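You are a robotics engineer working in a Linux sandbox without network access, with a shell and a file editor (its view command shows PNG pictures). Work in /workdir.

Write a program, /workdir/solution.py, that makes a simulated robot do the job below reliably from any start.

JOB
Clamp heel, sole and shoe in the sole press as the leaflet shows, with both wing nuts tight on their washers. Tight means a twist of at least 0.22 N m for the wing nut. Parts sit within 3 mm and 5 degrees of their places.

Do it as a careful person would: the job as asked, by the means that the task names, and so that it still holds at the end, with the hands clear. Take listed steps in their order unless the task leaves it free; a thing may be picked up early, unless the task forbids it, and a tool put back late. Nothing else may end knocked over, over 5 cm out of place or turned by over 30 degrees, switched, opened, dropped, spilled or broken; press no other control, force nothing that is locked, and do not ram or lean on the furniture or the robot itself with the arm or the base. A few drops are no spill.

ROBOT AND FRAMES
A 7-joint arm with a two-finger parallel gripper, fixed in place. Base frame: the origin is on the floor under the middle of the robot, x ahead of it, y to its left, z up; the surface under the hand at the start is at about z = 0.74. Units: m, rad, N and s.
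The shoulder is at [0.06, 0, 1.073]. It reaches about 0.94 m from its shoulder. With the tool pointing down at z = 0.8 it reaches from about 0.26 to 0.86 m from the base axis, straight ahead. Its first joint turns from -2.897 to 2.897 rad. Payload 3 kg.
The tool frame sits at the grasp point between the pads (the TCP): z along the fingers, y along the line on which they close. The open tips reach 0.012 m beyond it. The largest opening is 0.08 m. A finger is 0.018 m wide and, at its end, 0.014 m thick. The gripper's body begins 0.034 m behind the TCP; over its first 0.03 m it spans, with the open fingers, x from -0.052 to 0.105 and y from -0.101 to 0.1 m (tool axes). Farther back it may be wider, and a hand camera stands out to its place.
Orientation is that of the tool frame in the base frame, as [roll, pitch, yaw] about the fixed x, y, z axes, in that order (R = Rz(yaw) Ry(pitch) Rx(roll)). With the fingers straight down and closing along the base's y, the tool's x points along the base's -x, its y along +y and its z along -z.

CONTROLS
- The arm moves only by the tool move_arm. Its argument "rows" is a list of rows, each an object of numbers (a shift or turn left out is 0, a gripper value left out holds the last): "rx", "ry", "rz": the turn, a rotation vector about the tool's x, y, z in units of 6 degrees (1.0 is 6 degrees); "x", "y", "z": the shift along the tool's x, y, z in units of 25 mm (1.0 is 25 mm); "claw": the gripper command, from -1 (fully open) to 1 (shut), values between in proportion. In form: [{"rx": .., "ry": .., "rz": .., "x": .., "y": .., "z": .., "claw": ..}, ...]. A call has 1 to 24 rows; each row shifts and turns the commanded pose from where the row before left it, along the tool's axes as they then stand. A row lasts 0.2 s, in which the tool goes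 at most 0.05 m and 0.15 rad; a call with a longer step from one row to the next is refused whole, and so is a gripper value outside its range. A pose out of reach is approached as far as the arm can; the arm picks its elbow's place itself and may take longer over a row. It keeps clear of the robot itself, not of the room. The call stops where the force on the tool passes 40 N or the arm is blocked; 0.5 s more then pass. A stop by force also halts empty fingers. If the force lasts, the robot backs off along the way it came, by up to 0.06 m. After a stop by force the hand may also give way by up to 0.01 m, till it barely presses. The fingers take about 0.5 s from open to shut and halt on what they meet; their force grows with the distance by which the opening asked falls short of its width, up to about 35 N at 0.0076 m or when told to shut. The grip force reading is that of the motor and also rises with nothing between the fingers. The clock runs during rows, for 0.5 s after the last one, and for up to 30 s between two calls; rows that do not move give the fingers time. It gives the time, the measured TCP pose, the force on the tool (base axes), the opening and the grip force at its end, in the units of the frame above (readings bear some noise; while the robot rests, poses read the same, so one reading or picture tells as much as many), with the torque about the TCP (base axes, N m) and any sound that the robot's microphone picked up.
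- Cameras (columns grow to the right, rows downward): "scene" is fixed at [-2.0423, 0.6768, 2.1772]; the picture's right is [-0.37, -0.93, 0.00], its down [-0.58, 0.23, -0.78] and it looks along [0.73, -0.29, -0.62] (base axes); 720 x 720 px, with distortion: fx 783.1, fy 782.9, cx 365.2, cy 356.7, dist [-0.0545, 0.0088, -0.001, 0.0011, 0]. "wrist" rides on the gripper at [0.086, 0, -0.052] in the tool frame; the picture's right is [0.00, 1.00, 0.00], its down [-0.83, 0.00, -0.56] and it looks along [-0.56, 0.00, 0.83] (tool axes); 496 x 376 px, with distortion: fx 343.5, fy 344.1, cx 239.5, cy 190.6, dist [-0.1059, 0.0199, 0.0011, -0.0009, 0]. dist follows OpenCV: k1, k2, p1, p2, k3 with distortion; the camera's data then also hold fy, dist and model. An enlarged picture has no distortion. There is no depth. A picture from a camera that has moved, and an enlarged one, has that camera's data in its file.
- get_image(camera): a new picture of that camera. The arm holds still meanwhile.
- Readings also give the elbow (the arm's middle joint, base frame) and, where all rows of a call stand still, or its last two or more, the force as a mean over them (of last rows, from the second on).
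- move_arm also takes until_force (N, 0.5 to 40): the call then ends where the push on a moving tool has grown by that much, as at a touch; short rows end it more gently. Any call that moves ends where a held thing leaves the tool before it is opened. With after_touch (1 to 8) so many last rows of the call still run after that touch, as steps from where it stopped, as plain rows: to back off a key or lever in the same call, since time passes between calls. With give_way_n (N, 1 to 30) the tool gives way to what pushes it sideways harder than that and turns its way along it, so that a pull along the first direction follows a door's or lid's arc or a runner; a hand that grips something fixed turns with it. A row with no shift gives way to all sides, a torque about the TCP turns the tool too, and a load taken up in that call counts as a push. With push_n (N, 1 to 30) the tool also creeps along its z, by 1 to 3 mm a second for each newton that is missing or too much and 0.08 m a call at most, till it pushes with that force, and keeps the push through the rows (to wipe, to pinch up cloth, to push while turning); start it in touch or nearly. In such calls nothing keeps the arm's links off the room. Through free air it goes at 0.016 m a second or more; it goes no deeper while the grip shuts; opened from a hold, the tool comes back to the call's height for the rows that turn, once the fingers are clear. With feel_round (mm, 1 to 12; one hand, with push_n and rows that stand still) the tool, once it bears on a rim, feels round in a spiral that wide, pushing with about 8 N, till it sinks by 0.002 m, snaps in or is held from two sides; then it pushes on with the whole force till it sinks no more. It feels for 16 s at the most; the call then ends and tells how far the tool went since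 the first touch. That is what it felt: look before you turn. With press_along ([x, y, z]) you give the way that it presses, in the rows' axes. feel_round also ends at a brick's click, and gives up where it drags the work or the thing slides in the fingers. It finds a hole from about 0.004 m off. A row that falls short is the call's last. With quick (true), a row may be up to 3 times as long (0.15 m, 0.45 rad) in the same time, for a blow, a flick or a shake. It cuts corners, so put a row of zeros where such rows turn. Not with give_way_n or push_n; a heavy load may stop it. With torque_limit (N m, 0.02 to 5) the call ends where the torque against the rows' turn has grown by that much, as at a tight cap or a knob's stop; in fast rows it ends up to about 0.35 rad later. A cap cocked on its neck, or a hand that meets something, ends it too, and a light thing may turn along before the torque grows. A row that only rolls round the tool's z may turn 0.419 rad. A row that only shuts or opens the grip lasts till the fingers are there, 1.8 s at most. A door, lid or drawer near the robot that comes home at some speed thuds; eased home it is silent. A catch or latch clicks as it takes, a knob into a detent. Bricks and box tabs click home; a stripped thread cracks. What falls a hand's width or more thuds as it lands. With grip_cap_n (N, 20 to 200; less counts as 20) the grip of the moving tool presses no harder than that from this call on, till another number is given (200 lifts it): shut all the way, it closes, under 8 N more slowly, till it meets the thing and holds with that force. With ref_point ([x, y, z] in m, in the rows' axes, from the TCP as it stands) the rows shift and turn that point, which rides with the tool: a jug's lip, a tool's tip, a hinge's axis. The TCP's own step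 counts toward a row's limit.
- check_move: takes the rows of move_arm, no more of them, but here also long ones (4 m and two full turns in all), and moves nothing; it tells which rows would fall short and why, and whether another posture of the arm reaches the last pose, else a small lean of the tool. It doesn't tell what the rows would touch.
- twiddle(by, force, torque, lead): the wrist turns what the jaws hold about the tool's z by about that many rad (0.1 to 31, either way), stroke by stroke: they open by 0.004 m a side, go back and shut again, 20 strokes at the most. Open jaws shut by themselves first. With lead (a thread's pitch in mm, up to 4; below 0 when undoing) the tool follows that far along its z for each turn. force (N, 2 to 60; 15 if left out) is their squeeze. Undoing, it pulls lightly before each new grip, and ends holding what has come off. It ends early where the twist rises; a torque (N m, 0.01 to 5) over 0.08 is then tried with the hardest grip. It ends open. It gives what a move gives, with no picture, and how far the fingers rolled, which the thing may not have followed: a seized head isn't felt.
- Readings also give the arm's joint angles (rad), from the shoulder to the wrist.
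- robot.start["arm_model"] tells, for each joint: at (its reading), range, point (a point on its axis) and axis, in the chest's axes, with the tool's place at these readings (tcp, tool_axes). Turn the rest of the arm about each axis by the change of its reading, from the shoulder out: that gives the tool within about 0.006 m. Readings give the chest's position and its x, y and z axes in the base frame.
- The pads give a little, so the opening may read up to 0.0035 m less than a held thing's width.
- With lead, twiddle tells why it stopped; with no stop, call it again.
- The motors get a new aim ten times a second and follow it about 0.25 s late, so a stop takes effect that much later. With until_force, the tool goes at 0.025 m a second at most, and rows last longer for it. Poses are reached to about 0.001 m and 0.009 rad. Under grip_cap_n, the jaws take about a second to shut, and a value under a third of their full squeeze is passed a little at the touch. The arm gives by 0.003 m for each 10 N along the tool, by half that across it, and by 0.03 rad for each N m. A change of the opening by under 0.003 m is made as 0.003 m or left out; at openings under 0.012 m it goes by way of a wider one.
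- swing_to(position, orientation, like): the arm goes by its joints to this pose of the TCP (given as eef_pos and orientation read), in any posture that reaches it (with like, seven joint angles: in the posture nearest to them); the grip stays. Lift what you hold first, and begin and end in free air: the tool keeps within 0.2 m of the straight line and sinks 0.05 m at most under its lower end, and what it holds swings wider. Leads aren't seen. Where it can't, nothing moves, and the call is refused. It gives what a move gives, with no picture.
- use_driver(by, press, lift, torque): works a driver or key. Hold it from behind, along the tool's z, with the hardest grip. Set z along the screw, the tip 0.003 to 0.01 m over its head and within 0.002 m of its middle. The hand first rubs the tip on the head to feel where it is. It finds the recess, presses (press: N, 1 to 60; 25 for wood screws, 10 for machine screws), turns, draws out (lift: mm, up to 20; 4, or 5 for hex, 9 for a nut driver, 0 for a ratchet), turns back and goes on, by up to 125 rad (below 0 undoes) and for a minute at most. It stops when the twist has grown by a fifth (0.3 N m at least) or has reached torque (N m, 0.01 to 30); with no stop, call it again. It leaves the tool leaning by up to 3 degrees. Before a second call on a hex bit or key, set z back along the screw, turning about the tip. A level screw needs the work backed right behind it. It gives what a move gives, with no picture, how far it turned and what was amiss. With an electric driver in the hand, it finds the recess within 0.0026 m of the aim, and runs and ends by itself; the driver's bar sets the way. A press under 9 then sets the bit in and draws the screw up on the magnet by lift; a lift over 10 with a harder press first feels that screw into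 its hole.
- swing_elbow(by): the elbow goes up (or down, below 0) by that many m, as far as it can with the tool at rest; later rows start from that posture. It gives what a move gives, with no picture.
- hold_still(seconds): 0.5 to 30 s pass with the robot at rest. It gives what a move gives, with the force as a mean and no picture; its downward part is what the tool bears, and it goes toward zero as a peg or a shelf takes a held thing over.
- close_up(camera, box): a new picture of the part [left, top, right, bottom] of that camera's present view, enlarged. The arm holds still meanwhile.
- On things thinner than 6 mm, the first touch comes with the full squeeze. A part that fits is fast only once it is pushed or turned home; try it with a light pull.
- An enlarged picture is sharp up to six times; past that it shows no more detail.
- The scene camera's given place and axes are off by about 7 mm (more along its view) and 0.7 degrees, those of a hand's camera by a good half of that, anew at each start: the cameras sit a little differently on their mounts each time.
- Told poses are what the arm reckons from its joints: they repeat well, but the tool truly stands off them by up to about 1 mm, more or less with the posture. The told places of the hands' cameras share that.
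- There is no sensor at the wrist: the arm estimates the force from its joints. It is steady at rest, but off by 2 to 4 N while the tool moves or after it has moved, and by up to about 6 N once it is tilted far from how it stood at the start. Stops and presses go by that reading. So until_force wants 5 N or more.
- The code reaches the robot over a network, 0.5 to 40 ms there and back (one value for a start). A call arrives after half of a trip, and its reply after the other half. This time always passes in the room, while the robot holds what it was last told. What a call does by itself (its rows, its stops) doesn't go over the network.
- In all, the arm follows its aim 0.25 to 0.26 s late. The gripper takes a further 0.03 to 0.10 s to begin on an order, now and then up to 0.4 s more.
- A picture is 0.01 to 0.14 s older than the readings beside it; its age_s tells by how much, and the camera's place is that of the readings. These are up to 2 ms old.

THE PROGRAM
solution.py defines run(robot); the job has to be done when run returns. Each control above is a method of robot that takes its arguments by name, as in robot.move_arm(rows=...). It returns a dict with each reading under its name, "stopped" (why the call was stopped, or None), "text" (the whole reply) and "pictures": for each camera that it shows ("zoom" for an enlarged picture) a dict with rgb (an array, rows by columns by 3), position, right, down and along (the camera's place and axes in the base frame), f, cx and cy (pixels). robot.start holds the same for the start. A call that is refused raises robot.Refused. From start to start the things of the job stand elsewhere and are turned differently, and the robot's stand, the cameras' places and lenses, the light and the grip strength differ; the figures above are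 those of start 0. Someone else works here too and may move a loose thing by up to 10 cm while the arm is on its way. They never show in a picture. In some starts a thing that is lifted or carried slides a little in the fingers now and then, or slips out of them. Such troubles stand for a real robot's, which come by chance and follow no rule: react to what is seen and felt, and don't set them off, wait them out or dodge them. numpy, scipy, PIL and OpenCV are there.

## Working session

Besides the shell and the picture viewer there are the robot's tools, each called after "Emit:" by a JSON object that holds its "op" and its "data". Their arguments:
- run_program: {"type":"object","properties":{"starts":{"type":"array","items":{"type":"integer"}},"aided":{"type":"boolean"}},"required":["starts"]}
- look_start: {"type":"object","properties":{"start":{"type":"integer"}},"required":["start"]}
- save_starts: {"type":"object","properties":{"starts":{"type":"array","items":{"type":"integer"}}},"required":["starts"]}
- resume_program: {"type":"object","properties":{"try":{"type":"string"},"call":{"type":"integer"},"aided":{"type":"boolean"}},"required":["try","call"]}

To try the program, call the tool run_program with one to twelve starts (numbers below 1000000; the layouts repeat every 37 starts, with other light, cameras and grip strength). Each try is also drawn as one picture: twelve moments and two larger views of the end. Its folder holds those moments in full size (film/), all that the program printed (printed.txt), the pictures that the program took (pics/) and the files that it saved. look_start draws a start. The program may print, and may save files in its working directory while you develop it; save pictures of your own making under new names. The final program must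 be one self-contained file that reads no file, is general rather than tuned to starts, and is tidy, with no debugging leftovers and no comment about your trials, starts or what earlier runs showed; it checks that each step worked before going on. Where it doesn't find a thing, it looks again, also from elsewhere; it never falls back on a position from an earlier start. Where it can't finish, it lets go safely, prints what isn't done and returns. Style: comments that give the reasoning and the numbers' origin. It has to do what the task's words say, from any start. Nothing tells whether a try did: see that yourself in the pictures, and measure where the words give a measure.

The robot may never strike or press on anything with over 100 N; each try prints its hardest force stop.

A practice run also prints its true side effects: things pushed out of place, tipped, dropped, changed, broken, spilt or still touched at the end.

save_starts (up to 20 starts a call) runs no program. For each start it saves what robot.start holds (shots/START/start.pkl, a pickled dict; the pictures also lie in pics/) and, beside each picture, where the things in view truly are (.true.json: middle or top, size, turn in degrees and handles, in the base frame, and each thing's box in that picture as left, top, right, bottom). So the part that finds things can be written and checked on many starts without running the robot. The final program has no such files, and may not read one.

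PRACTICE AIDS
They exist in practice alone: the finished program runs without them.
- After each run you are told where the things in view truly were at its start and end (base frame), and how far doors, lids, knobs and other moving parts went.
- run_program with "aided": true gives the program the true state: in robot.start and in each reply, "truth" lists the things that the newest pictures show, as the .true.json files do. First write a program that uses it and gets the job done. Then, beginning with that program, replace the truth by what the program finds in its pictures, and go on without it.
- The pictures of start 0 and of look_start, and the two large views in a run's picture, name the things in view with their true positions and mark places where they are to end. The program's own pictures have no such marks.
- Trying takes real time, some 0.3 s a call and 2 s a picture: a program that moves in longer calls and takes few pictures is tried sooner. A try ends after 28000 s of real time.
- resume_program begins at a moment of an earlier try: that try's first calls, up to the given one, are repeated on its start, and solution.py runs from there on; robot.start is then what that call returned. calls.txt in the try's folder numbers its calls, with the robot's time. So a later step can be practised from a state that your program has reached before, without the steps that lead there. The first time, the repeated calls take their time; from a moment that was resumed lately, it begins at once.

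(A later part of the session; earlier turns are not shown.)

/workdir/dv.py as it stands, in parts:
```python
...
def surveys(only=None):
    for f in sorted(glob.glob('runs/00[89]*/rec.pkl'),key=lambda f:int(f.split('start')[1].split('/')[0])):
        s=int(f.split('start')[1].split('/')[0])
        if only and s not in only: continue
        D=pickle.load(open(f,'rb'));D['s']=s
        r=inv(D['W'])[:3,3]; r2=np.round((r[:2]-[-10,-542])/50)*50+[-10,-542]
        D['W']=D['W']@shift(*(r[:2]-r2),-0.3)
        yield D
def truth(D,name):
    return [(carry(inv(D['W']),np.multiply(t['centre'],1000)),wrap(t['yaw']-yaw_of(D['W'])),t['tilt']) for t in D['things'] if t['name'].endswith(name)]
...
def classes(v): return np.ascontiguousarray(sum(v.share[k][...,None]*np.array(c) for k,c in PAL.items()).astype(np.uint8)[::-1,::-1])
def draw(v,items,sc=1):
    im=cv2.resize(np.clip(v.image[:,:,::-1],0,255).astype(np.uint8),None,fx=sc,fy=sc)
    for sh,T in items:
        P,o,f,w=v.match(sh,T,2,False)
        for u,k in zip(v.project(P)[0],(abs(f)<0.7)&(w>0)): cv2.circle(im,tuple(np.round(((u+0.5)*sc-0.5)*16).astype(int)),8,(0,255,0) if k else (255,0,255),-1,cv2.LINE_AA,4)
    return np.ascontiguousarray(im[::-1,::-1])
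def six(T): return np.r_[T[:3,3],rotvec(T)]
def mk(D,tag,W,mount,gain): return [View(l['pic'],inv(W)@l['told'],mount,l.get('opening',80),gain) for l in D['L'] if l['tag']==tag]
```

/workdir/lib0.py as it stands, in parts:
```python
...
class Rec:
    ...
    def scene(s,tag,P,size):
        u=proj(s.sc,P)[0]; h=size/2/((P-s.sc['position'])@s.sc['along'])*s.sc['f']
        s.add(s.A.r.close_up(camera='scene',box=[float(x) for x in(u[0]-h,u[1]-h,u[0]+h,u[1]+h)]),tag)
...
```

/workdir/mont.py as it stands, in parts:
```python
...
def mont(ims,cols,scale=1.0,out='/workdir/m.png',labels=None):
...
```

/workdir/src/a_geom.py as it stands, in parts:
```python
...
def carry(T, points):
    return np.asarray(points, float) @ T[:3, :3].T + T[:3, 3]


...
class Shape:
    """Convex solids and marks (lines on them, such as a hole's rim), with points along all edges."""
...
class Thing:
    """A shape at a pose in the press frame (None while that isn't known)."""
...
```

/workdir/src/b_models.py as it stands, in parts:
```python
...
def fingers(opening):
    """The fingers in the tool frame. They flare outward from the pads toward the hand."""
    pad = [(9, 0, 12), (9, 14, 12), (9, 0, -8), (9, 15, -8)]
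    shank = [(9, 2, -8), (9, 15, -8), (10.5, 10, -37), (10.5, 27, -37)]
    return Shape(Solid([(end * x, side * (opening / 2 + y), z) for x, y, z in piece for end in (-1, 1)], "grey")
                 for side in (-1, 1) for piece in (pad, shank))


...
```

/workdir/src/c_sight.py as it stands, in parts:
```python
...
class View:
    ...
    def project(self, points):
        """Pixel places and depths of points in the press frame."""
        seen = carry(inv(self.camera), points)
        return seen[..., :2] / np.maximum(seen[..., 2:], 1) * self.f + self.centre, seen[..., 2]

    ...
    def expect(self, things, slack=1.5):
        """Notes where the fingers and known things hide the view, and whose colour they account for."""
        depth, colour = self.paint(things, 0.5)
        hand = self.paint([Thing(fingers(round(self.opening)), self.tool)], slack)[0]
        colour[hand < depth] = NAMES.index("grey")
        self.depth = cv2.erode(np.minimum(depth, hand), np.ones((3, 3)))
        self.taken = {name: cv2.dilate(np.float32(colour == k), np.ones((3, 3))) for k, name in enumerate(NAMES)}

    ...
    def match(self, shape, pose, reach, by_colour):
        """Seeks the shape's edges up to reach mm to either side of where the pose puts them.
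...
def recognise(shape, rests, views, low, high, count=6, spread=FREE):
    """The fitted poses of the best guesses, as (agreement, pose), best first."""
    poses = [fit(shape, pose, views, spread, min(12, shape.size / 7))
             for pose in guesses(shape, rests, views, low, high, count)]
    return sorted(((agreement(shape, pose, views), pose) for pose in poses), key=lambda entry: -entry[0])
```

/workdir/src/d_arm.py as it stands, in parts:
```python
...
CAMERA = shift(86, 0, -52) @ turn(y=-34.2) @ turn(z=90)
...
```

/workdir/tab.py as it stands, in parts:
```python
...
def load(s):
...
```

```bash
cd /workdir && python - <<'E'
s=open('src/c_sight.py').read()
s=s.replace("""[(r, True) for r in np.geomspace(reach, 2.5, int(2 + reach ** 0.5))] * (reach > 2) \\""","""[(r, True) for r in np.geomspace(reach, 2.5, int(2 + reach ** 0.5)) if reach > 2] \\""")
open('src/c_sight.py','w').write(s)
E
export OMP_NUM_THREADS=1 OPENBLAS_NUM_THREADS=1; timeout 560 python t2.py; cat survey_prog.py; python tab.py | head -45
```

```text
1  sol 0.88(1.4,0,1) bar 0.88(0.7,0,-0) sho 0.81(1.3,0,2) blo 0.81(1.3,-0,1) was 0.85(2.6,0,6) 0.78(7.9,0,10) 0.75(5.2,0,8) nut 0.73(2.0,1,2) 0.73(2.0,1,2) 0.73(7.4,1,5) 
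      bar 0.93(0.8,0,-0) sho 0.84(2.1,0,1) blo 0.83(0.7,0,1) was 0.82(1.1,0,1) nut 0.81(2.2,0,-0) nut 0.81(1.0,-0,1) 9s
3  sol 0.81(2.4,0,4) bar 0.94(0.7,-0,1) sho 0.73(1.5,0,3) blo 0.63(2.4,-1,14) was 0.61(X) 0.59(X) 0.58(X) nut 0.74(2.0,0,-2) 0.68(49.7,-4,6) 0.68(48.3,-4,5) 
      bar 0.93(0.6,0,0) sho 0.75(0.6,0,2) blo 0.65(6.1,1,16) was 0.79(0.8,0,0) nut 0.75(0.7,0,1) nut 0.86(0.8,0,-0) 8s
4  sol 0.86(1.8,-0,1) bar 0.86(1.2,0,0) sho 0.80(1.1,0,3) blo 0.76(1.5,-1,1) was 0.83(1.7,0,6) 0.83(2.3,0,12) 0.83(2.4,0,12) nut 0.73(1.1,2,1) 0.72(2.0,2,3) 0.64(10.0,-0,-8) 
      bar 0.69(49.8,0,-0) sho 0.82(0.4,0,1) blo 0.55(3.2,2,18) was 0.84(1.1,0,1) nut 0.82(1.4,1,-1) nut 0.82(0.8,0,0) 8s
7  sol 0.90(1.5,-0,1) bar 0.88(3.2,-0,2) sho 0.86(0.9,0,3) blo 0.77(0.5,-1,4) was 0.61(X) 0.61(X) 0.61(X) nut 0.80(1.0,-0,0) 0.80(1.0,-0,0) 0.80(1.0,-0,0) 
      bar 0.93(0.4,-0,0) sho 0.80(0.9,0,1) blo 0.65(2.7,0,17) was 0.82(1.1,0,1) nut 0.78(2.1,-1,-0) nut 0.84(0.5,-0,1) 8s
9  sol 0.89(2.0,0,0) bar 0.90(1.7,0,1) sho 0.79(2.5,0,3) blo 0.80(1.5,0,1) was 0.80(19.5,0,13) 0.79(0.9,0,12) 0.79(1.5,0,16) nut 0.71(4.9,1,2) 0.71(4.5,1,2) 0.71(4.2,1,2) 
      bar 0.88(1.0,-180,0) sho 0.80(1.7,0,1) blo 0.86(0.8,0,1) was 0.81(1.0,0,1) nut 0.80(1.6,0,-0) nut 0.81(0.8,0,1) 8s
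10  sol 0.92(1.0,0,1) bar 0.88(1.1,-0,-0) sho 0.79(1.4,-0,3) blo 0.87(0.8,0,-1) was 0.85(2.4,0,10) 0.85(2.9,0,13) 0.85(3.2,0,16) nut 0.70(0.4,-0,3) 0.70(1.1,-0,3) 0.70(0.4,0,3) 
      bar 0.89(1.5,-0,-0) sho 0.78(0.9,0,1) blo 0.85(2.0,-0,-0) was 0.82(0.5,0,1) nut 0.78(1.4,-0,0) nut 0.78(0.4,0,0) 9s
11  sol 0.86(1.3,0,5) bar 0.86(2.4,0,2) sho 0.80(2.1,-0,3) blo 0.84(1.1,-0,-0) was 0.83(0.9,0,3) 0.79(20.8,0,16) 0.78(19.9,0,16) nut 0.66(6.7,-1,-7) 0.66(6.4,-1,-7) 0.66(6.4,-1,-7) 
      bar 0.86(0.7,0,-0) sho 0.80(1.6,0,2) blo 0.61(6.5,2,15) was 0.82(1.0,0,1) nut 0.81(1.4,-1,-1) nut 0.84(0.4,-0,0) 9s
12  sol 0.86(1.7,0,5) bar 0.95(0.8,-0,0) sho 0.89(1.0,-0,3) blo 0.83(0.6,0,1) was 0.87(1.3,0,5) 0.87(1.1,0,5) 0.84(0.2,0,3) nut 0.64(1.6,-0,-1) 0.56(2.8,-9,-6) 0.55(7.1,-2,-105) 
      bar 0.93(0.5,-0,0) sho 0.86(1.1,0,1) blo 0.88(1.2,0,1) was 0.82(0.8,0,1) nut 0.80(0.3,-1,0) nut 0.84(0.8,0,0) 8s
13  sol 0.88(1.3,-0,0) bar 0.90(2.1,-0,-0) sho 0.83(1.3,0,3) blo 0.80(1.9,0,1) was 0.86(0.8,0,7) 0.86(1.0,0,4) 0.86(1.2,0,2) nut 0.66(1.1,1,3) 0.63(7.0,-4,-101) 0.61(4.6,-6,-104) 
      bar 0.87(1.6,-0,0) sho 0.80(1.1,0,1) blo 0.86(0.7,-0,1) was 0.83(0.4,0,1) nut 0.82(0.5,-0,0) nut 0.85(0.6,0,0) 8s
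16  sol 0.86(2.7,-0,1) bar 0.90(1.6,-0,1) sho 0.80(2.5,-0,3) blo 0.81(0.9,0,2) was 0.78(2.0,0,17) 0.58(X) 0.58(X) nut 0.72(4.0,0,2) 0.72(2.7,-0,2) 0.71(3.4,-0,3) 
      bar 0.92(0.7,-0,0) sho 0.81(0.9,0,1) blo 0.65(2.6,1,18) was 0.83(0.5,0,1) nut 0.76(0.3,-0,0) nut 0.83(1.2,-0,1) 8s
17  sol 0.88(1.8,-0,2) bar 0.91(4.8,-180,8) sho 0.84(4.0,0,1) blo 0.86(0.7,0,-1) was 0.87(0.8,0,11) 0.86(0.9,0,12) 0.86(0.7,0,11) nut 0.73(0.7,1,1) 0.73(0.7,1,1) 0.64(5.0,0,1) 
      bar 0.93(0.6,-0,0) sho 0.85(2.0,-0,1) blo 0.62(3.3,1,6) was 0.82(1.1,0,0) nut 0.84(0.5,0,0) nut 0.82(0.9,0,1) 8s
24  sol 0.90(0.4,0,1) bar 0.90(0.7,-0,0) sho 0.85(1.2,0,2) blo 0.85(0.8,-0,0) was 0.79(0.7,0,4) 0.62(8.5,0,6) 0.61(8.7,0,5) nut 0.73(8.1,0,2) 0.70(3.4,1,0) 0.69(5.0,0,1) 
      bar 0.92(1.8,-0,-0) sho 0.82(1.3,0,1) blo 0.86(1.4,-0,0) was 0.82(0.3,0,1) nut 0.85(0.4,0,0) nut 0.83(0.5,-0,0) 8s
25  sol 0.89(1.9,-0,1) bar 0.91(0.9,-0,1) sho 0.88(2.1,0,1) blo 0.64(6.7,-0,13) was 0.82(1.1,0,2) 0.81(1.0,0,2) 0.79(2.1,0,12) nut 0.76(1.4,0,4) 0.75(1.3,0,5) 0.74(1.7,0,5) 
      bar 0.94(0.2,0,0) sho 0.84(1.6,-0,1) blo 0.59(6.0,-3,13) was 0.80(1.5,0,0) nut 0.85(1.2,-1,1) nut 0.84(1.6,0,1) 9s
26  sol 0.86(1.7,0,4) bar 0.78(6.1,-1,-0) sho 0.72(1.7,-0,3) blo 0.79(1.6,-0,1) was 0.85(2.0,0,12) 0.84(2.3,0,15) 0.84(2.3,0,14) nut 0.59(9.6,-8,13) 0.58(9.6,0,5) 0.43(14.6,0,4) 
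      bar 0.89(1.0,-1,0) sho 0.78(0.2,0,2) blo 0.69(6.5,1,17) was 0.83(0.8,0,1) nut 0.76(1.0,0,0) nut 0.78(1.1,0,0) 9s
30  sol 0.92(1.2,0,1) bar 0.89(1.4,-0,-1) sho 0.81(1.3,0,3) blo 0.63(4.8,-3,20) was 0.63(7.7,0,24) 0.55(9.4,0,10) 0.55(8.7,0,11) nut 0.72(1.3,-1,1) 0.72(1.3,-1,1) 0.71(1.4,-1,1) 
      bar 0.88(1.1,-0,0) sho 0.79(1.2,0,1) blo 0.60(5.0,0,15) was 0.82(0.9,0,1) nut 0.83(1.1,0,1) nut 0.83(1.1,0,0) 8s
import sys; sys.path.insert(0,"/workdir/src")
from d_arm import *
import pickle
def run(robot):
    A=Arm(robot); L=[]; w=robot.start['pictures']['wrist']; things=[]
    def shot(tag,P=None,size=None):
        b=[0,0,496,376]
        if P is not None:
            q=carry(inv(A.pose@CAMERA),P);x=q[:2]/q[2];r2=x@x;u=x*(1+w['dist'][0]*r2+w['dist'][1]*r2*r2)*w['f']+[w['cx'],w['cy']]
            h=min(248,size/2/q[2]*w['f']);v=h*376/496;u=np.clip(u,[h,v],[496-h,376-v]);b=[float(x) for x in(u[0]-h,u[1]-v,u[0]+h,u[1]+v)]
        d=robot.close_up(camera='wrist',box=b)
        L.append(dict(tag=tag,pic=d['pictures']['zoom'],told=A.told,aim=A.aim,truth=d['truth'],q=A.reply['joint angles'],box=b))
        for t in d['truth']:
            if not any(t['name']==o['name'] and norm(np.subtract(t['centre'],o['centre']))<0.01 for o in things): things.append(t)
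    def look(P,dist,heading,slant,side=0):
        for s in (slant,slant+10,slant+20,slant-10,slant-20,slant+30,slant-30):
            T=shift(*P)@turn(z=heading)@turn(x=side)@turn(y=-s)@DOWN@turn(z=90)@shift(z=-dist)@inv(CAMERA)
            q=A.posture(T)
            if q is not None and T[2,3]>(180 if A.frame[2,3] else 950):
                ok=A.move(T,settle=2)
                if not ok: print(ok,P,heading,slant,s,q.round(2),A.reply['joint angles'],A.reply['stopped'])
                return
        print('no view',P,heading,slant)
    so=[x for x in robot.start['truth'] if x['name']=='leather sole'][0]
    a=so['yaw']-90; W=shift(*np.multiply(so['centre'][:2],1000),749)@turn(z=a)@shift(365.5,60)
    try:
        b=A.bearing(A.pose[:3,3]);A.move(shift(z=60)@A.target)
        for k in (b,A.bearing(W[:3,3])+np.random.uniform(-15,15)):
            look(carry(shift(60)@turn(z=k),[580,0,750]),560,k,12);shot('search')
        A.frame=W;b=A.bearing([0,0])
        for P,d,h,s,sd in (((0,0,12),330,b-70,20,0),((-110,0,12),300,b,5,0),((110,0,12),300,b,40,0),((0,0,12),330,b+70,20,0),((0,0,12),330,b+170,-25,0)):
            look(P,d,h,s,sd);shot('cal',P,400 if P[0]==0 else 260)
        for x in (-290,0,310):
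            look((x,-10,0),470,90,10);shot('top')
        def pos(n): return [carry(inv(W),np.multiply(t['centre'],1000)) for t in things if t['name']==n]
        for n,sz,d in (('wing nut',90,290),('press washer',70,290),('heel block',150,300),('press bar',430,400),('small patent shoe',330,350)):
            for P in pos(n)[:1 if 'washer' in n else 2]:
                b=A.bearing(P)
                for h,s,sd in (((b-35,25,0),(b+35,25,0)) if sz<200 else ((90,-12,0),(90,20,0)) if 'bar' in n else ((0,0,0),(0,25,0),(170,20,0))):
                    look(P,d,h,s,sd);shot(n.split()[-1],P,sz)
    finally: pickle.dump(dict(L=L,start=dict(robot.start),W=W,things=things),open('rec.pkl','wb'))
 0 y-45 R(-10,-482) H(250,122,z61,y-93,t8) B(14,-100,z65,y0,t90) N(240,-25,z60,y-6) N(389,59,z60,y118)
 1 y-90 R(-11,-482) H:home B(-25,-140,z85,y-170,t2) N(184,-171,z55,y94,t42) N(332,-48,z60,y-15)
 2 y-45 R(-60,-532) H:home B:home N(252,-33,z60,y-177) N(285,143,z60,y46)
 3 y-45 R(141,-682) H:home B:home N(261,-174,z51,y6) N(437,46,z48,y103,t90)
 4 y-45 R(-110,-532) H(255,124,z61,y-13,t8) B(22,-132,z65,y55,t90) N(432,61,z53,y129,t9) N(335,-148,z60,y104)
 5 y-45 R(-10,-631) H(251,143,z57,y38) B(-19,-130,z65,y-5,t90) N(260,-18,z60,y179) N(329,-153,z60,y-160)
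 6 y-45 R(-10,-582) H(224,127,z61,y-109,t7) B:home N(113,-159,z60,y30) N(361,135,z60,y90)
 7 y-45 R(-10,-682) H(247,72,z65,y157) B(149,-93,z88,y2,t4) N(-12,-181,z48,y11,t90) N(344,153,z60,y171)
 8 y-45 R(-10,-582) H(262,133,z57,y125) B(28,-93,z69,y-159,t12) N(251,-156,z60,y-126) N(417,-101,z60,y164)
 9 y-45 R(-110,-532) H(243,146,z57,y-142) B:home N(291,-173,z54,y80,t38) N(347,-125,z60,y-162)
10 y-90 R(-11,-582) H(226,91,z63,y-4,t11) B(-27,-119,z65,y152,t90) N(226,-173,z53,y53,t11) N(412,-31,z60,y-150)
11 y-45 R(40,-482) H(261,106,z63,y-63,t10) B(15,-88,z65,y-176,t90) N(436,-71,z53,y-14,t9) N(296,25,z60,y-10)
12 y-45 R(-10,-532) H:home B(6,-69,z69,y0,t12) N(249,-159,z60,y-112) N(302,187,z47,y176,t118)
13 y-45 R(40,-632) H(248,136,z57,y-114) B(-31,-76,z65,y-17,t90) N(223,-93,z60,y118) N(377,188,z47,y-1,t118)
14 y-45 R(-160,-632) H:home B(-23,-98,z65,y-38,t90) N(226,-128,z60,y135) N(275,130,z60,y-156)
15 y-45 R(-10,-582) H(256,139,z57,y91) B:home N(94,-171,z51,y168) N(389,-105,z60,y85)
16 y-90 R(39,-632) H(245,68,z65,y-9) B:home N(378,-171,z51,y31) N(384,-61,z60,y-6)
17 y-45 R(-60,-583) H(231,87,z64,y148,t10) S(-230,-62,z84,y-86) B:home N(233,-30,z60,y-88) N(412,-136,z60,y-40)
18 y-45 R(-160,-582) H(257,120,z61,y92,t8) S(-264,23,z84,y92) B:home N(151,-172,z51,y-144) N(411,-103,z60,y48)
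19 y-90 R(-111,-532) H(233,107,z62,y103,t10) B:home N(234,-0,z60,y-64) N(285,-100,z60,y-179)
20 y-45 R(-160,-582) H(255,114,z62,y56,t7) B(9,-106,z65,y35,t90) N(431,-5,z53,y-37,t17)
21 y-45 R(-110,-532) H(259,110,z62,y-162,t10) B:home N(328,-173,z51,y176) N(335,-124,z60,y-156)
22 y-45 R(-59,-582) H(247,148,z57,y175) B(31,-70,z70,y-5,t12) N(434,30,z51,y71) N(277,-32,z60,y-124)
23 y-45 R(-60,-632) H(248,135,z57,y144) S(-238,52,z84,y90) B:home N(243,-152,z60,y107) N(394,-37,z60,y123)
24 y-45 R(-60,-632) H(228,81,z64,y-151,t10) B(7,-64,z65,y-173,t90) N(237,-95,z60,y-162) N(379,-81,z60,y-30)
25 y-45 R(40,-582) H(252,100,z64,y30,t10) S(-238,1,z84,y-85) B:home N(261,-23,z60,y12) N(323,-49,z60,y113)
26 y-45 R(-10,-482) H(244,130,z57,y86) B(135,-122,z65,y-179,t90) N(262,4,z60,y8) N(398,-74,z60,y47)
27 y-45 R(-10,-482) H:home B(18,-83,z65,y174,t90) N(246,-135,z60,y-133) N(325,134,z60,y127)
28 y-45 R(-110,-632) H:home B:home N(253,-54,z60,y-59) N(379,-91,z60,y-118)
29 y-45 R(-60,-632) H:home S(-267,6,z84,y-86) B(-17,-114,z65,y26,t90) N(265,-45,z60,y30) N(357,154,z60,y72)
30 y-45 R(-10,-532) H(250,102,z63,y-25,t12) B(114,-88,z65,y169,t90) N(452,-110,z47,y86,t118) N(354,111,z60,y-164)
31 y-45 R(40,-582) H:home B:home N(431,-25,z53,y-139,t16) N(316,-95,z60,y14)
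32 y-45 R(-60,-682) H:home B(-32,-56,z69,y0,t12) N(243,-45,z60,y95) N(401,-58,z60,y115)
33 y-45 R(-60,-532) H(267,146,z57,y163) B(-3,-99,z65,y0,t90) N(224,-47,z60,y145) N(392,-19,z60,y-96)
34 y-45 R(-60,-632) H(232,139,z57,y-136) B:home N(239,-159,z60,y90) N(275,35,z60,y11)
35 y-45 R(-60,-632) H(228,76,z63,y-53,t12) S(-241,-66,z84,y-84) B:home N(229,-148,z60,y-91) N(371,-67,z60,y102)
36 y-45 R(-10,-532) H(245,148,z57,y-74) B:home N(245,-151,z60,y-172) N(269,-93,z60,y73)
```

```bash
cd /workdir && cat mont.py && cat > t3.py <<'E'
from dv import *
cal=pickle.load(open('cals2.pkl','rb'));I=np.eye(4);ims=[]
for D in surveys([3,11,26,30]):
    W,m,g=cal[D['s']];known=[Thing(PRESS,I),Thing(BOARD,I)]
    vs=mk(D,'block',W,m,g)
    for v in vs: v.expect(known)
    p=truth(D,'block')[0][0];h=52;r=recognise(HEEL,[I],vs,(p[0]-h,p[1]-h,-8),(p[0]+h,p[1]+h,90),6)
    ims+=[draw(vs[0],[(HEEL,r[0][1])]),classes(vs[0]),classes(mk(D,'top',W,m,g)[2])]
    v=vs[0];u=v.project(p)[0].astype(int);print(D['s'],v.image[u[1]-90:u[1]+110:20,u[0]].round().astype(int).tolist())
mont(ims,3,0.8)
E
python t3.py
```

```text
import sys,cv2,numpy as np
def mont(ims,cols,scale=1.0,out='/workdir/m.png',labels=None):
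    ims=[cv2.imread(i) if isinstance(i,str) else i for i in ims]
    h=max(i.shape[0] for i in ims);w=max(i.shape[1] for i in ims)
    rows=(len(ims)+cols-1)//cols
    M=np.zeros((rows*h,cols*w,3),np.uint8)
    for k,i in enumerate(ims):
        if i.ndim==2: i=cv2.cvtColor(i,cv2.COLOR_GRAY2BGR)
        M[k//cols*h:k//cols*h+i.shape[0],k%cols*w:k%cols*w+i.shape[1]]=i
        if labels: cv2.putText(M,str(labels[k]),(k%cols*w+4,k//cols*h+int(16/min(scale,1))),0,0.5/min(scale,1),(0,255,255),1 if scale>0.7 else 2)
    cv2.imwrite(out,cv2.resize(M,None,fx=scale,fy=scale,interpolation=cv2.INTER_AREA if scale<1 else cv2.INTER_CUBIC))
if __name__=='__main__':
    f=sys.argv[3:]
    mont(f,int(sys.argv[1]),float(sys.argv[2]),labels=[x.split('/')[-1][:-4] for x in f])
3 [[74, 50, 29], [54, 38, 31], [52, 37, 28], [50, 37, 27], [52, 37, 30], [53, 38, 30], [55, 40, 33], [56, 42, 34], [58, 43, 34], [57, 42, 33]]
11 [[58, 36, 21], [49, 34, 25], [46, 31, 23], [42, 27, 20], [43, 29, 23], [42, 30, 23], [40, 28, 22], [40, 27, 19], [42, 29, 22], [101, 88, 68]]
26 [[67, 43, 27], [51, 35, 29], [50, 34, 27], [43, 28, 22], [43, 29, 23], [45, 30, 26], [42, 28, 23], [43, 29, 23], [42, 29, 22], [43, 29, 22]]
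30 [[63, 37, 20], [43, 30, 23], [40, 26, 18], [37, 22, 15], [38, 25, 16], [38, 26, 20], [34, 24, 16], [36, 25, 17], [37, 25, 19], [41, 27, 21]]
```

View /workdir/m.png

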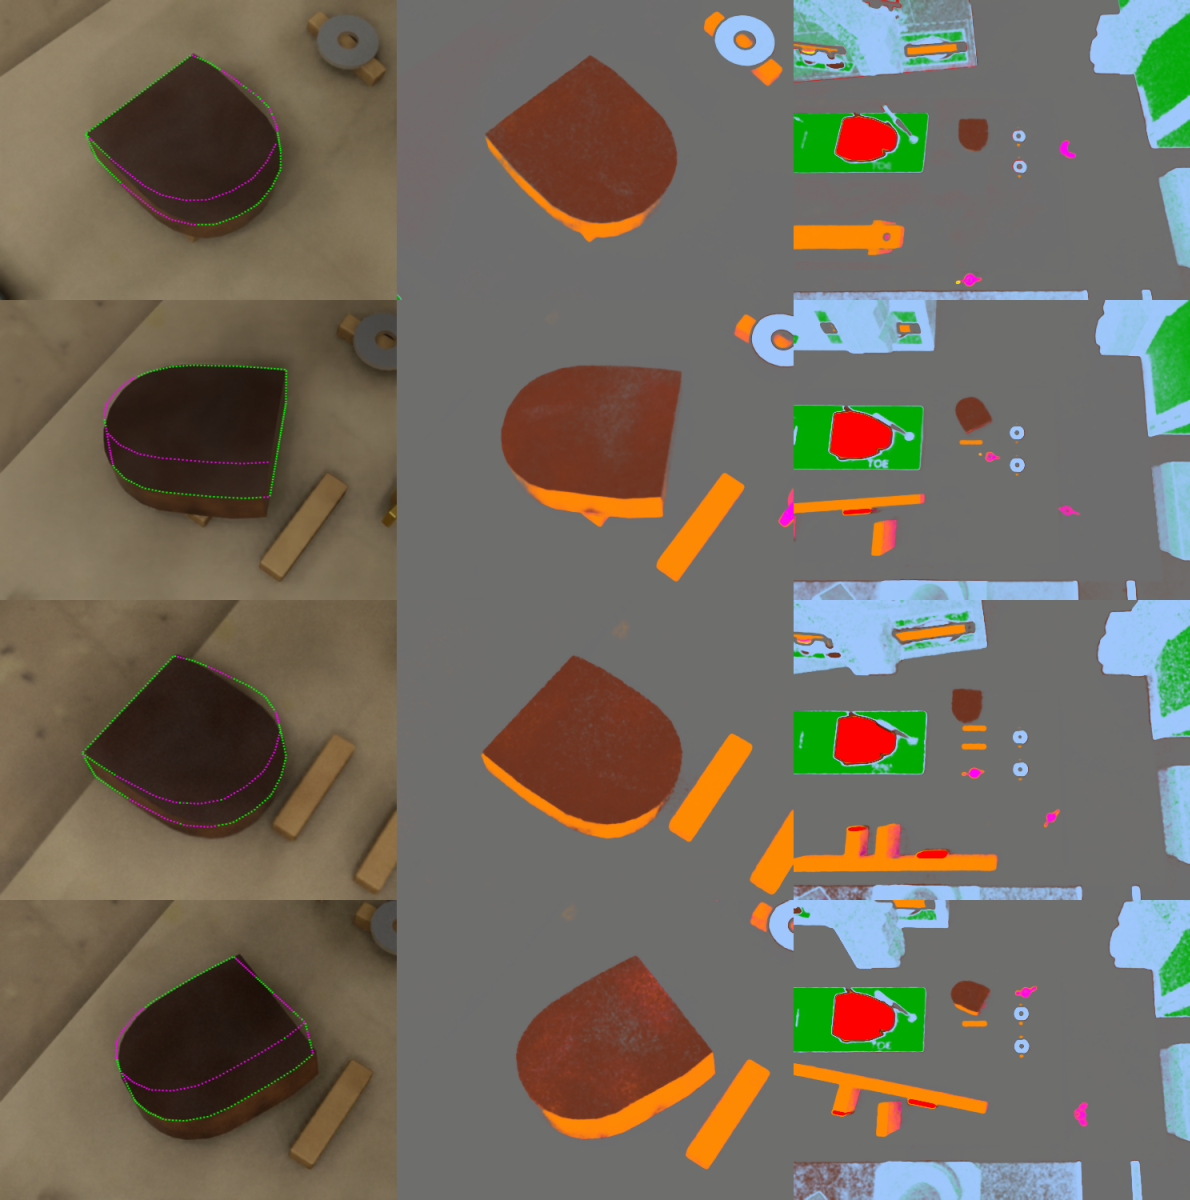

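```bash
cd /workdir && cat > t4.py <<'E'
from dv import *
cal=pickle.load(open('cals2.pkl','rb'));I=np.eye(4);ims=[]
for D in surveys([3,11,26]):
    W,m,g=cal[D['s']]
    v=mk(D,'top',W,m,g)[1];v.expect([]);v.depth[:]=1e6
    im=draw(v,[(fingers(80),v.tool)],4);ims.append(np.hstack([im[:330,80:700],im[:330,-660:-40]]))
D=pickle.load(open('runs/013_start2/rec.pkl','rb'))
print([(l['tag'],round(l['opening'])) for l in D['L']])
L=[l for l in D['L'] if l['tag']=='held']
for l in L[-3:-1]: ims.append(cv2.resize(np.clip(l['pic']['rgb'][::-1,::-1,::-1]*2.0,0,255).astype(np.uint8),None,fx=2.5,fy=2.5)[:330])
mont(ims,1,0.9)
E
python t4.py
```

```text
[('pre', 75), ('held', 57), ('down', 57), ('after', 75), ('pre', 75), ('held', 57), ('down', 57), ('after', 68), ('pre', 71), ('held', 54), ('down', 52), ('after', 62), ('pre', 75), ('held', 44), ('down', 44), ('after', 70), ('pre', 56), ('held', 32), ('down', 32), ('after', 45), ('pre', 42), ('held', 25), ('down', 25), ('after', 35), ('pre', 42), ('held', 23), ('down', 23), ('after', 34), ('stack', 34), ('stack', 34), ('pre', 40), ('held', 16), ('down', 16)]
```

View /workdir/m.png

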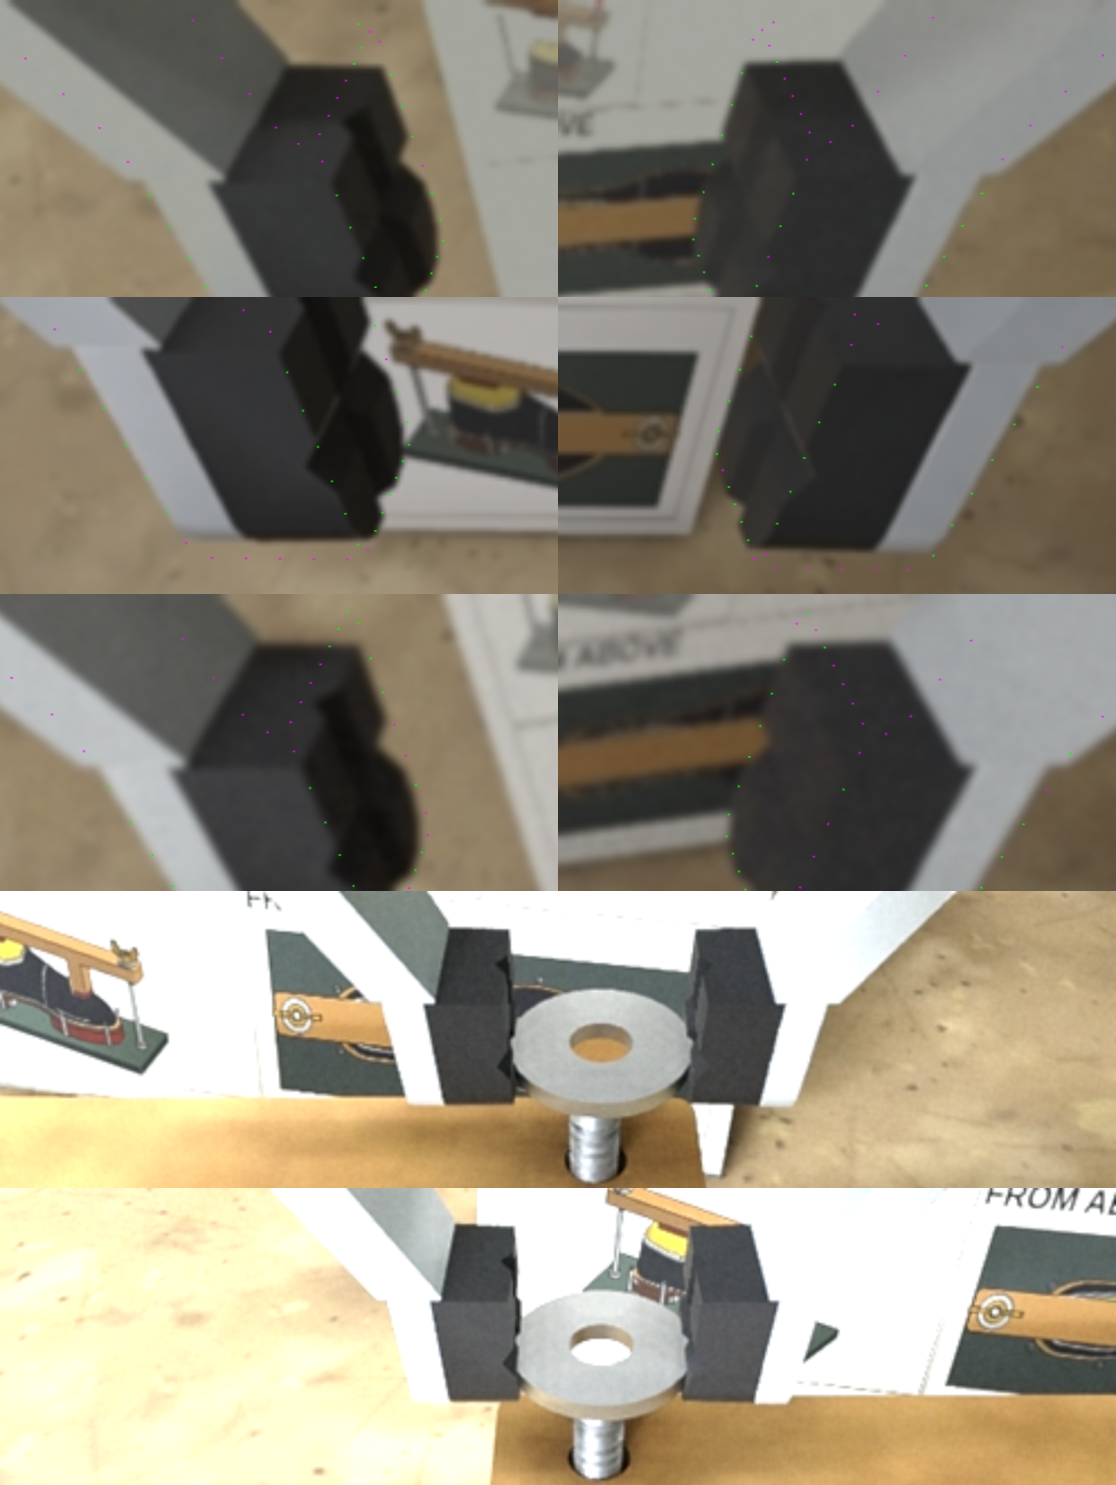

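```bash
cd /workdir && cat > t4.py <<'E'
from dv import *
cal=pickle.load(open('cals2.pkl','rb'));I=np.eye(4);ims=[]
def marks(o,y1=9.6,y2=9.0,zt=10.3):
    return Shape([box(-1,1,-45,45,40,41)],[np.linspace((8.8,s*(o/2+ya),za),(8.8,s*(o/2+yb),zb),20) for s in(-1,1) for ya,za,yb,zb in((y1,-5,y2,8),(2.5,zt,7.5,zt))])
R=[]
for D in surveys():
    W,m,g=cal[D['s']];rows=[]
    for v in mk(D,'cal',W,m,g)[::2]+mk(D,'top',W,m,g)+mk(D,'search',W,m,g):
        if v.f>350: continue
        v.expect([]);v.depth[:]=1e6
        P,o,f,w=v.match(marks(80),v.tool,2,False)
        if len(f)==80: rows.append(np.r_[np.median(f.reshape(4,20),axis=1),f[:7].mean()-f[13:20].mean(),f[40:47].mean()-f[53:60].mean()])
    rows=np.array(rows)
    if len(rows): print(D['s'],np.median(rows,0),rows.std(0),six(inv(CAMERA)@m),six(inv(D['W'])@W)[2].round(2));R.append(np.median(rows,0))
    if D['s'] in(3,11,26): im=draw(v,[(marks(80),v.tool)],3);ims.append(np.hstack([im[:330,60:560],im[:330,-560:-60]]))
print(np.mean(R,0),np.std(R,0));print(carry(inv(v.tool),P[::20]+o[::20])-carry(inv(v.tool),P[::20]))
mont(ims,1,0.8)
E
python t4.py
```

```text
1 [-0.19 -0.25  0.28  0.39  0.32 -0.28] [0.01 0.01 0.   0.01 0.   0.  ] [ 1.86 -0.83  9.84 -0.22 -0.12  0.34] 0.35
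3 [ 0.22 -0.16  0.29 -0.12  0.35 -0.42] [0.03 0.53 0.01 0.01 0.02 0.07] [-1.26 -0.77 -4.94 -0.35  0.18  0.01] -0.49
4 [-0.27  0.37  0.37 -0.46  0.42 -0.39] [0.03 0.46 0.   0.55 0.05 0.  ] [-5.88 -3.5   4.21 -0.   -0.2  -0.02] -0.91
7 [-0.23 -0.31  0.22  0.23  0.34 -0.26] [0.01 0.   0.   0.04 0.   0.  ] [-3.86  2.33 -3.84  0.06  0.11 -0.07] 0.48
9 [-0.35 -0.63  0.45  0.46  0.32 -0.26] [0.04 0.02 0.01 0.44 0.02 0.01] [-0.1   1.13 -3.51  0.01  0.03  0.04] 2.5
10 [-0.17 -0.11  0.17  0.2   0.32 -0.3 ] [0.04 0.01 0.   0.01 0.01 0.01] [ 2.31 -0.83 -4.54 -0.08  0.32  0.5 ] 0.54
11 [-0.02 -0.02  0.37 -0.12  0.36 -0.28] [0.03 0.03 0.01 0.   0.03 0.  ] [-0.49 -5.18  1.97  0.13 -0.53 -0.36] -0.17
12 [-0.02 -0.34  0.29  0.17  0.37 -0.28] [0.03 0.01 0.   0.   0.04 0.  ] [ 2.87 -3.74 -2.4  -0.3  -0.1  -0.27] 0.3
13 [-0.02 -0.59  0.36  0.57  0.34 -0.28] [0.02 0.5  0.   0.01 0.02 0.  ] [ 2.89 -0.62  3.78 -0.33  0.26  0.33] 0.51
16 [-0.27  0.13  0.05 -0.    0.33 -0.44] [0.05 0.01 0.   0.01 0.02 0.01] [ 0.07 -1.76 -3.6   0.03  0.11  0.04] 0.39
17 [ 0.07  0.29  0.03 -0.35  0.33 -0.41] [0.01 0.07 0.01 0.26 0.05 0.01] [-1.81 -2.38  6.39  0.09  0.18 -0.11] -0.6
24 [-0.04 -0.44  0.12  0.38  0.34 -0.28] [0.04 0.86 0.01 0.01 0.01 0.01] [-0.1  -3.88  3.88 -0.33 -0.18  0.26] -0.02
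25 [ 0.36 -0.23  0.67 -0.27  0.4  -0.43] [0.01 0.01 0.   0.01 0.01 0.  ] [-3.86 -4.81  4.04 -0.09 -0.05 -0.34] -0.23
26 [ 0.38 -0.57  0.29  0.28  0.37 -0.23] [0.04 0.02 0.01 0.01 0.02 0.  ] [-0.3   2.2   1.09 -0.11  0.11 -0.13] 0.21
30 [ 0.23 -0.53  0.41  0.32  0.36 -0.27] [0.03 0.32 0.   0.09 0.01 0.  ] [ 2.84  1.01  4.89 -0.06  0.15 -0.16] 0.28
[-0.02 -0.23  0.29  0.11  0.35 -0.32] [0.23 0.3  0.16 0.3  0.03 0.07]
[[-0.59  0.8  -0.04]
 [ 0.62 -0.    0.78]
 [ 0.55  0.83  0.04]
 [-0.62  0.   -0.78]]
```

View /workdir/m.png

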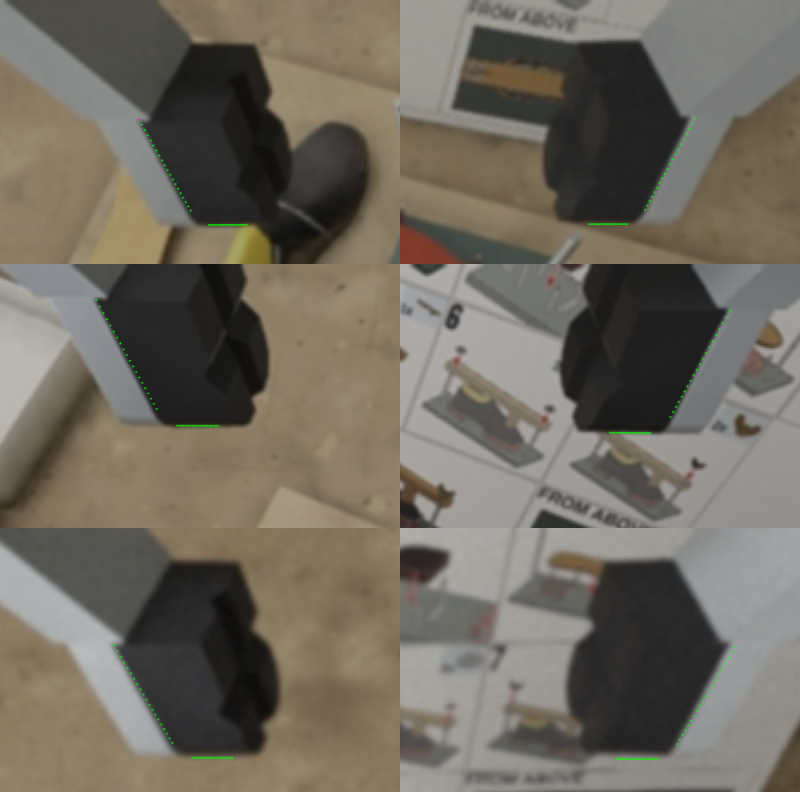

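```bash
cd /workdir && cat > t4.py <<'E'
from dv import *
ims=[]
for s in (3,11,16,30):
    f=glob.glob(f'shots/{s}/pics/*scene.png')[0];im=cv2.imread(f);ims.append(cv2.resize(im[60:435,20:516],None,fx=1,fy=1))
for D in surveys([3,11,16,30]):
    ims.append([l for l in D['L'] if l['tag']=='top'][2]['pic']['rgb'][::-1,::-1,::-1])
for D in surveys([3,11,16,30]):
    ims.append([l for l in D['L'] if l['tag']=='top'][0]['pic']['rgb'][::-1,::-1,::-1])
    print(D['s'],[(t['name'],carry(inv(D['W']),np.multiply(t.get('centre',t.get('top')),1000)).round().tolist()) for t in D['things'] if not any(k in t['name'] for k in('nut','washer','sole','shoe','heel','bar'))])
mont(ims,4,0.75)
E
python t4.py
```

```text
3 [('press board', [-0.0, -60.0, 23.0])]
11 [('press board', [0.0, -60.0, 23.0])]
16 [('press board', [0.0, -60.0, 23.0])]
30 [('press board', [-0.0, -60.0, 23.0])]
```

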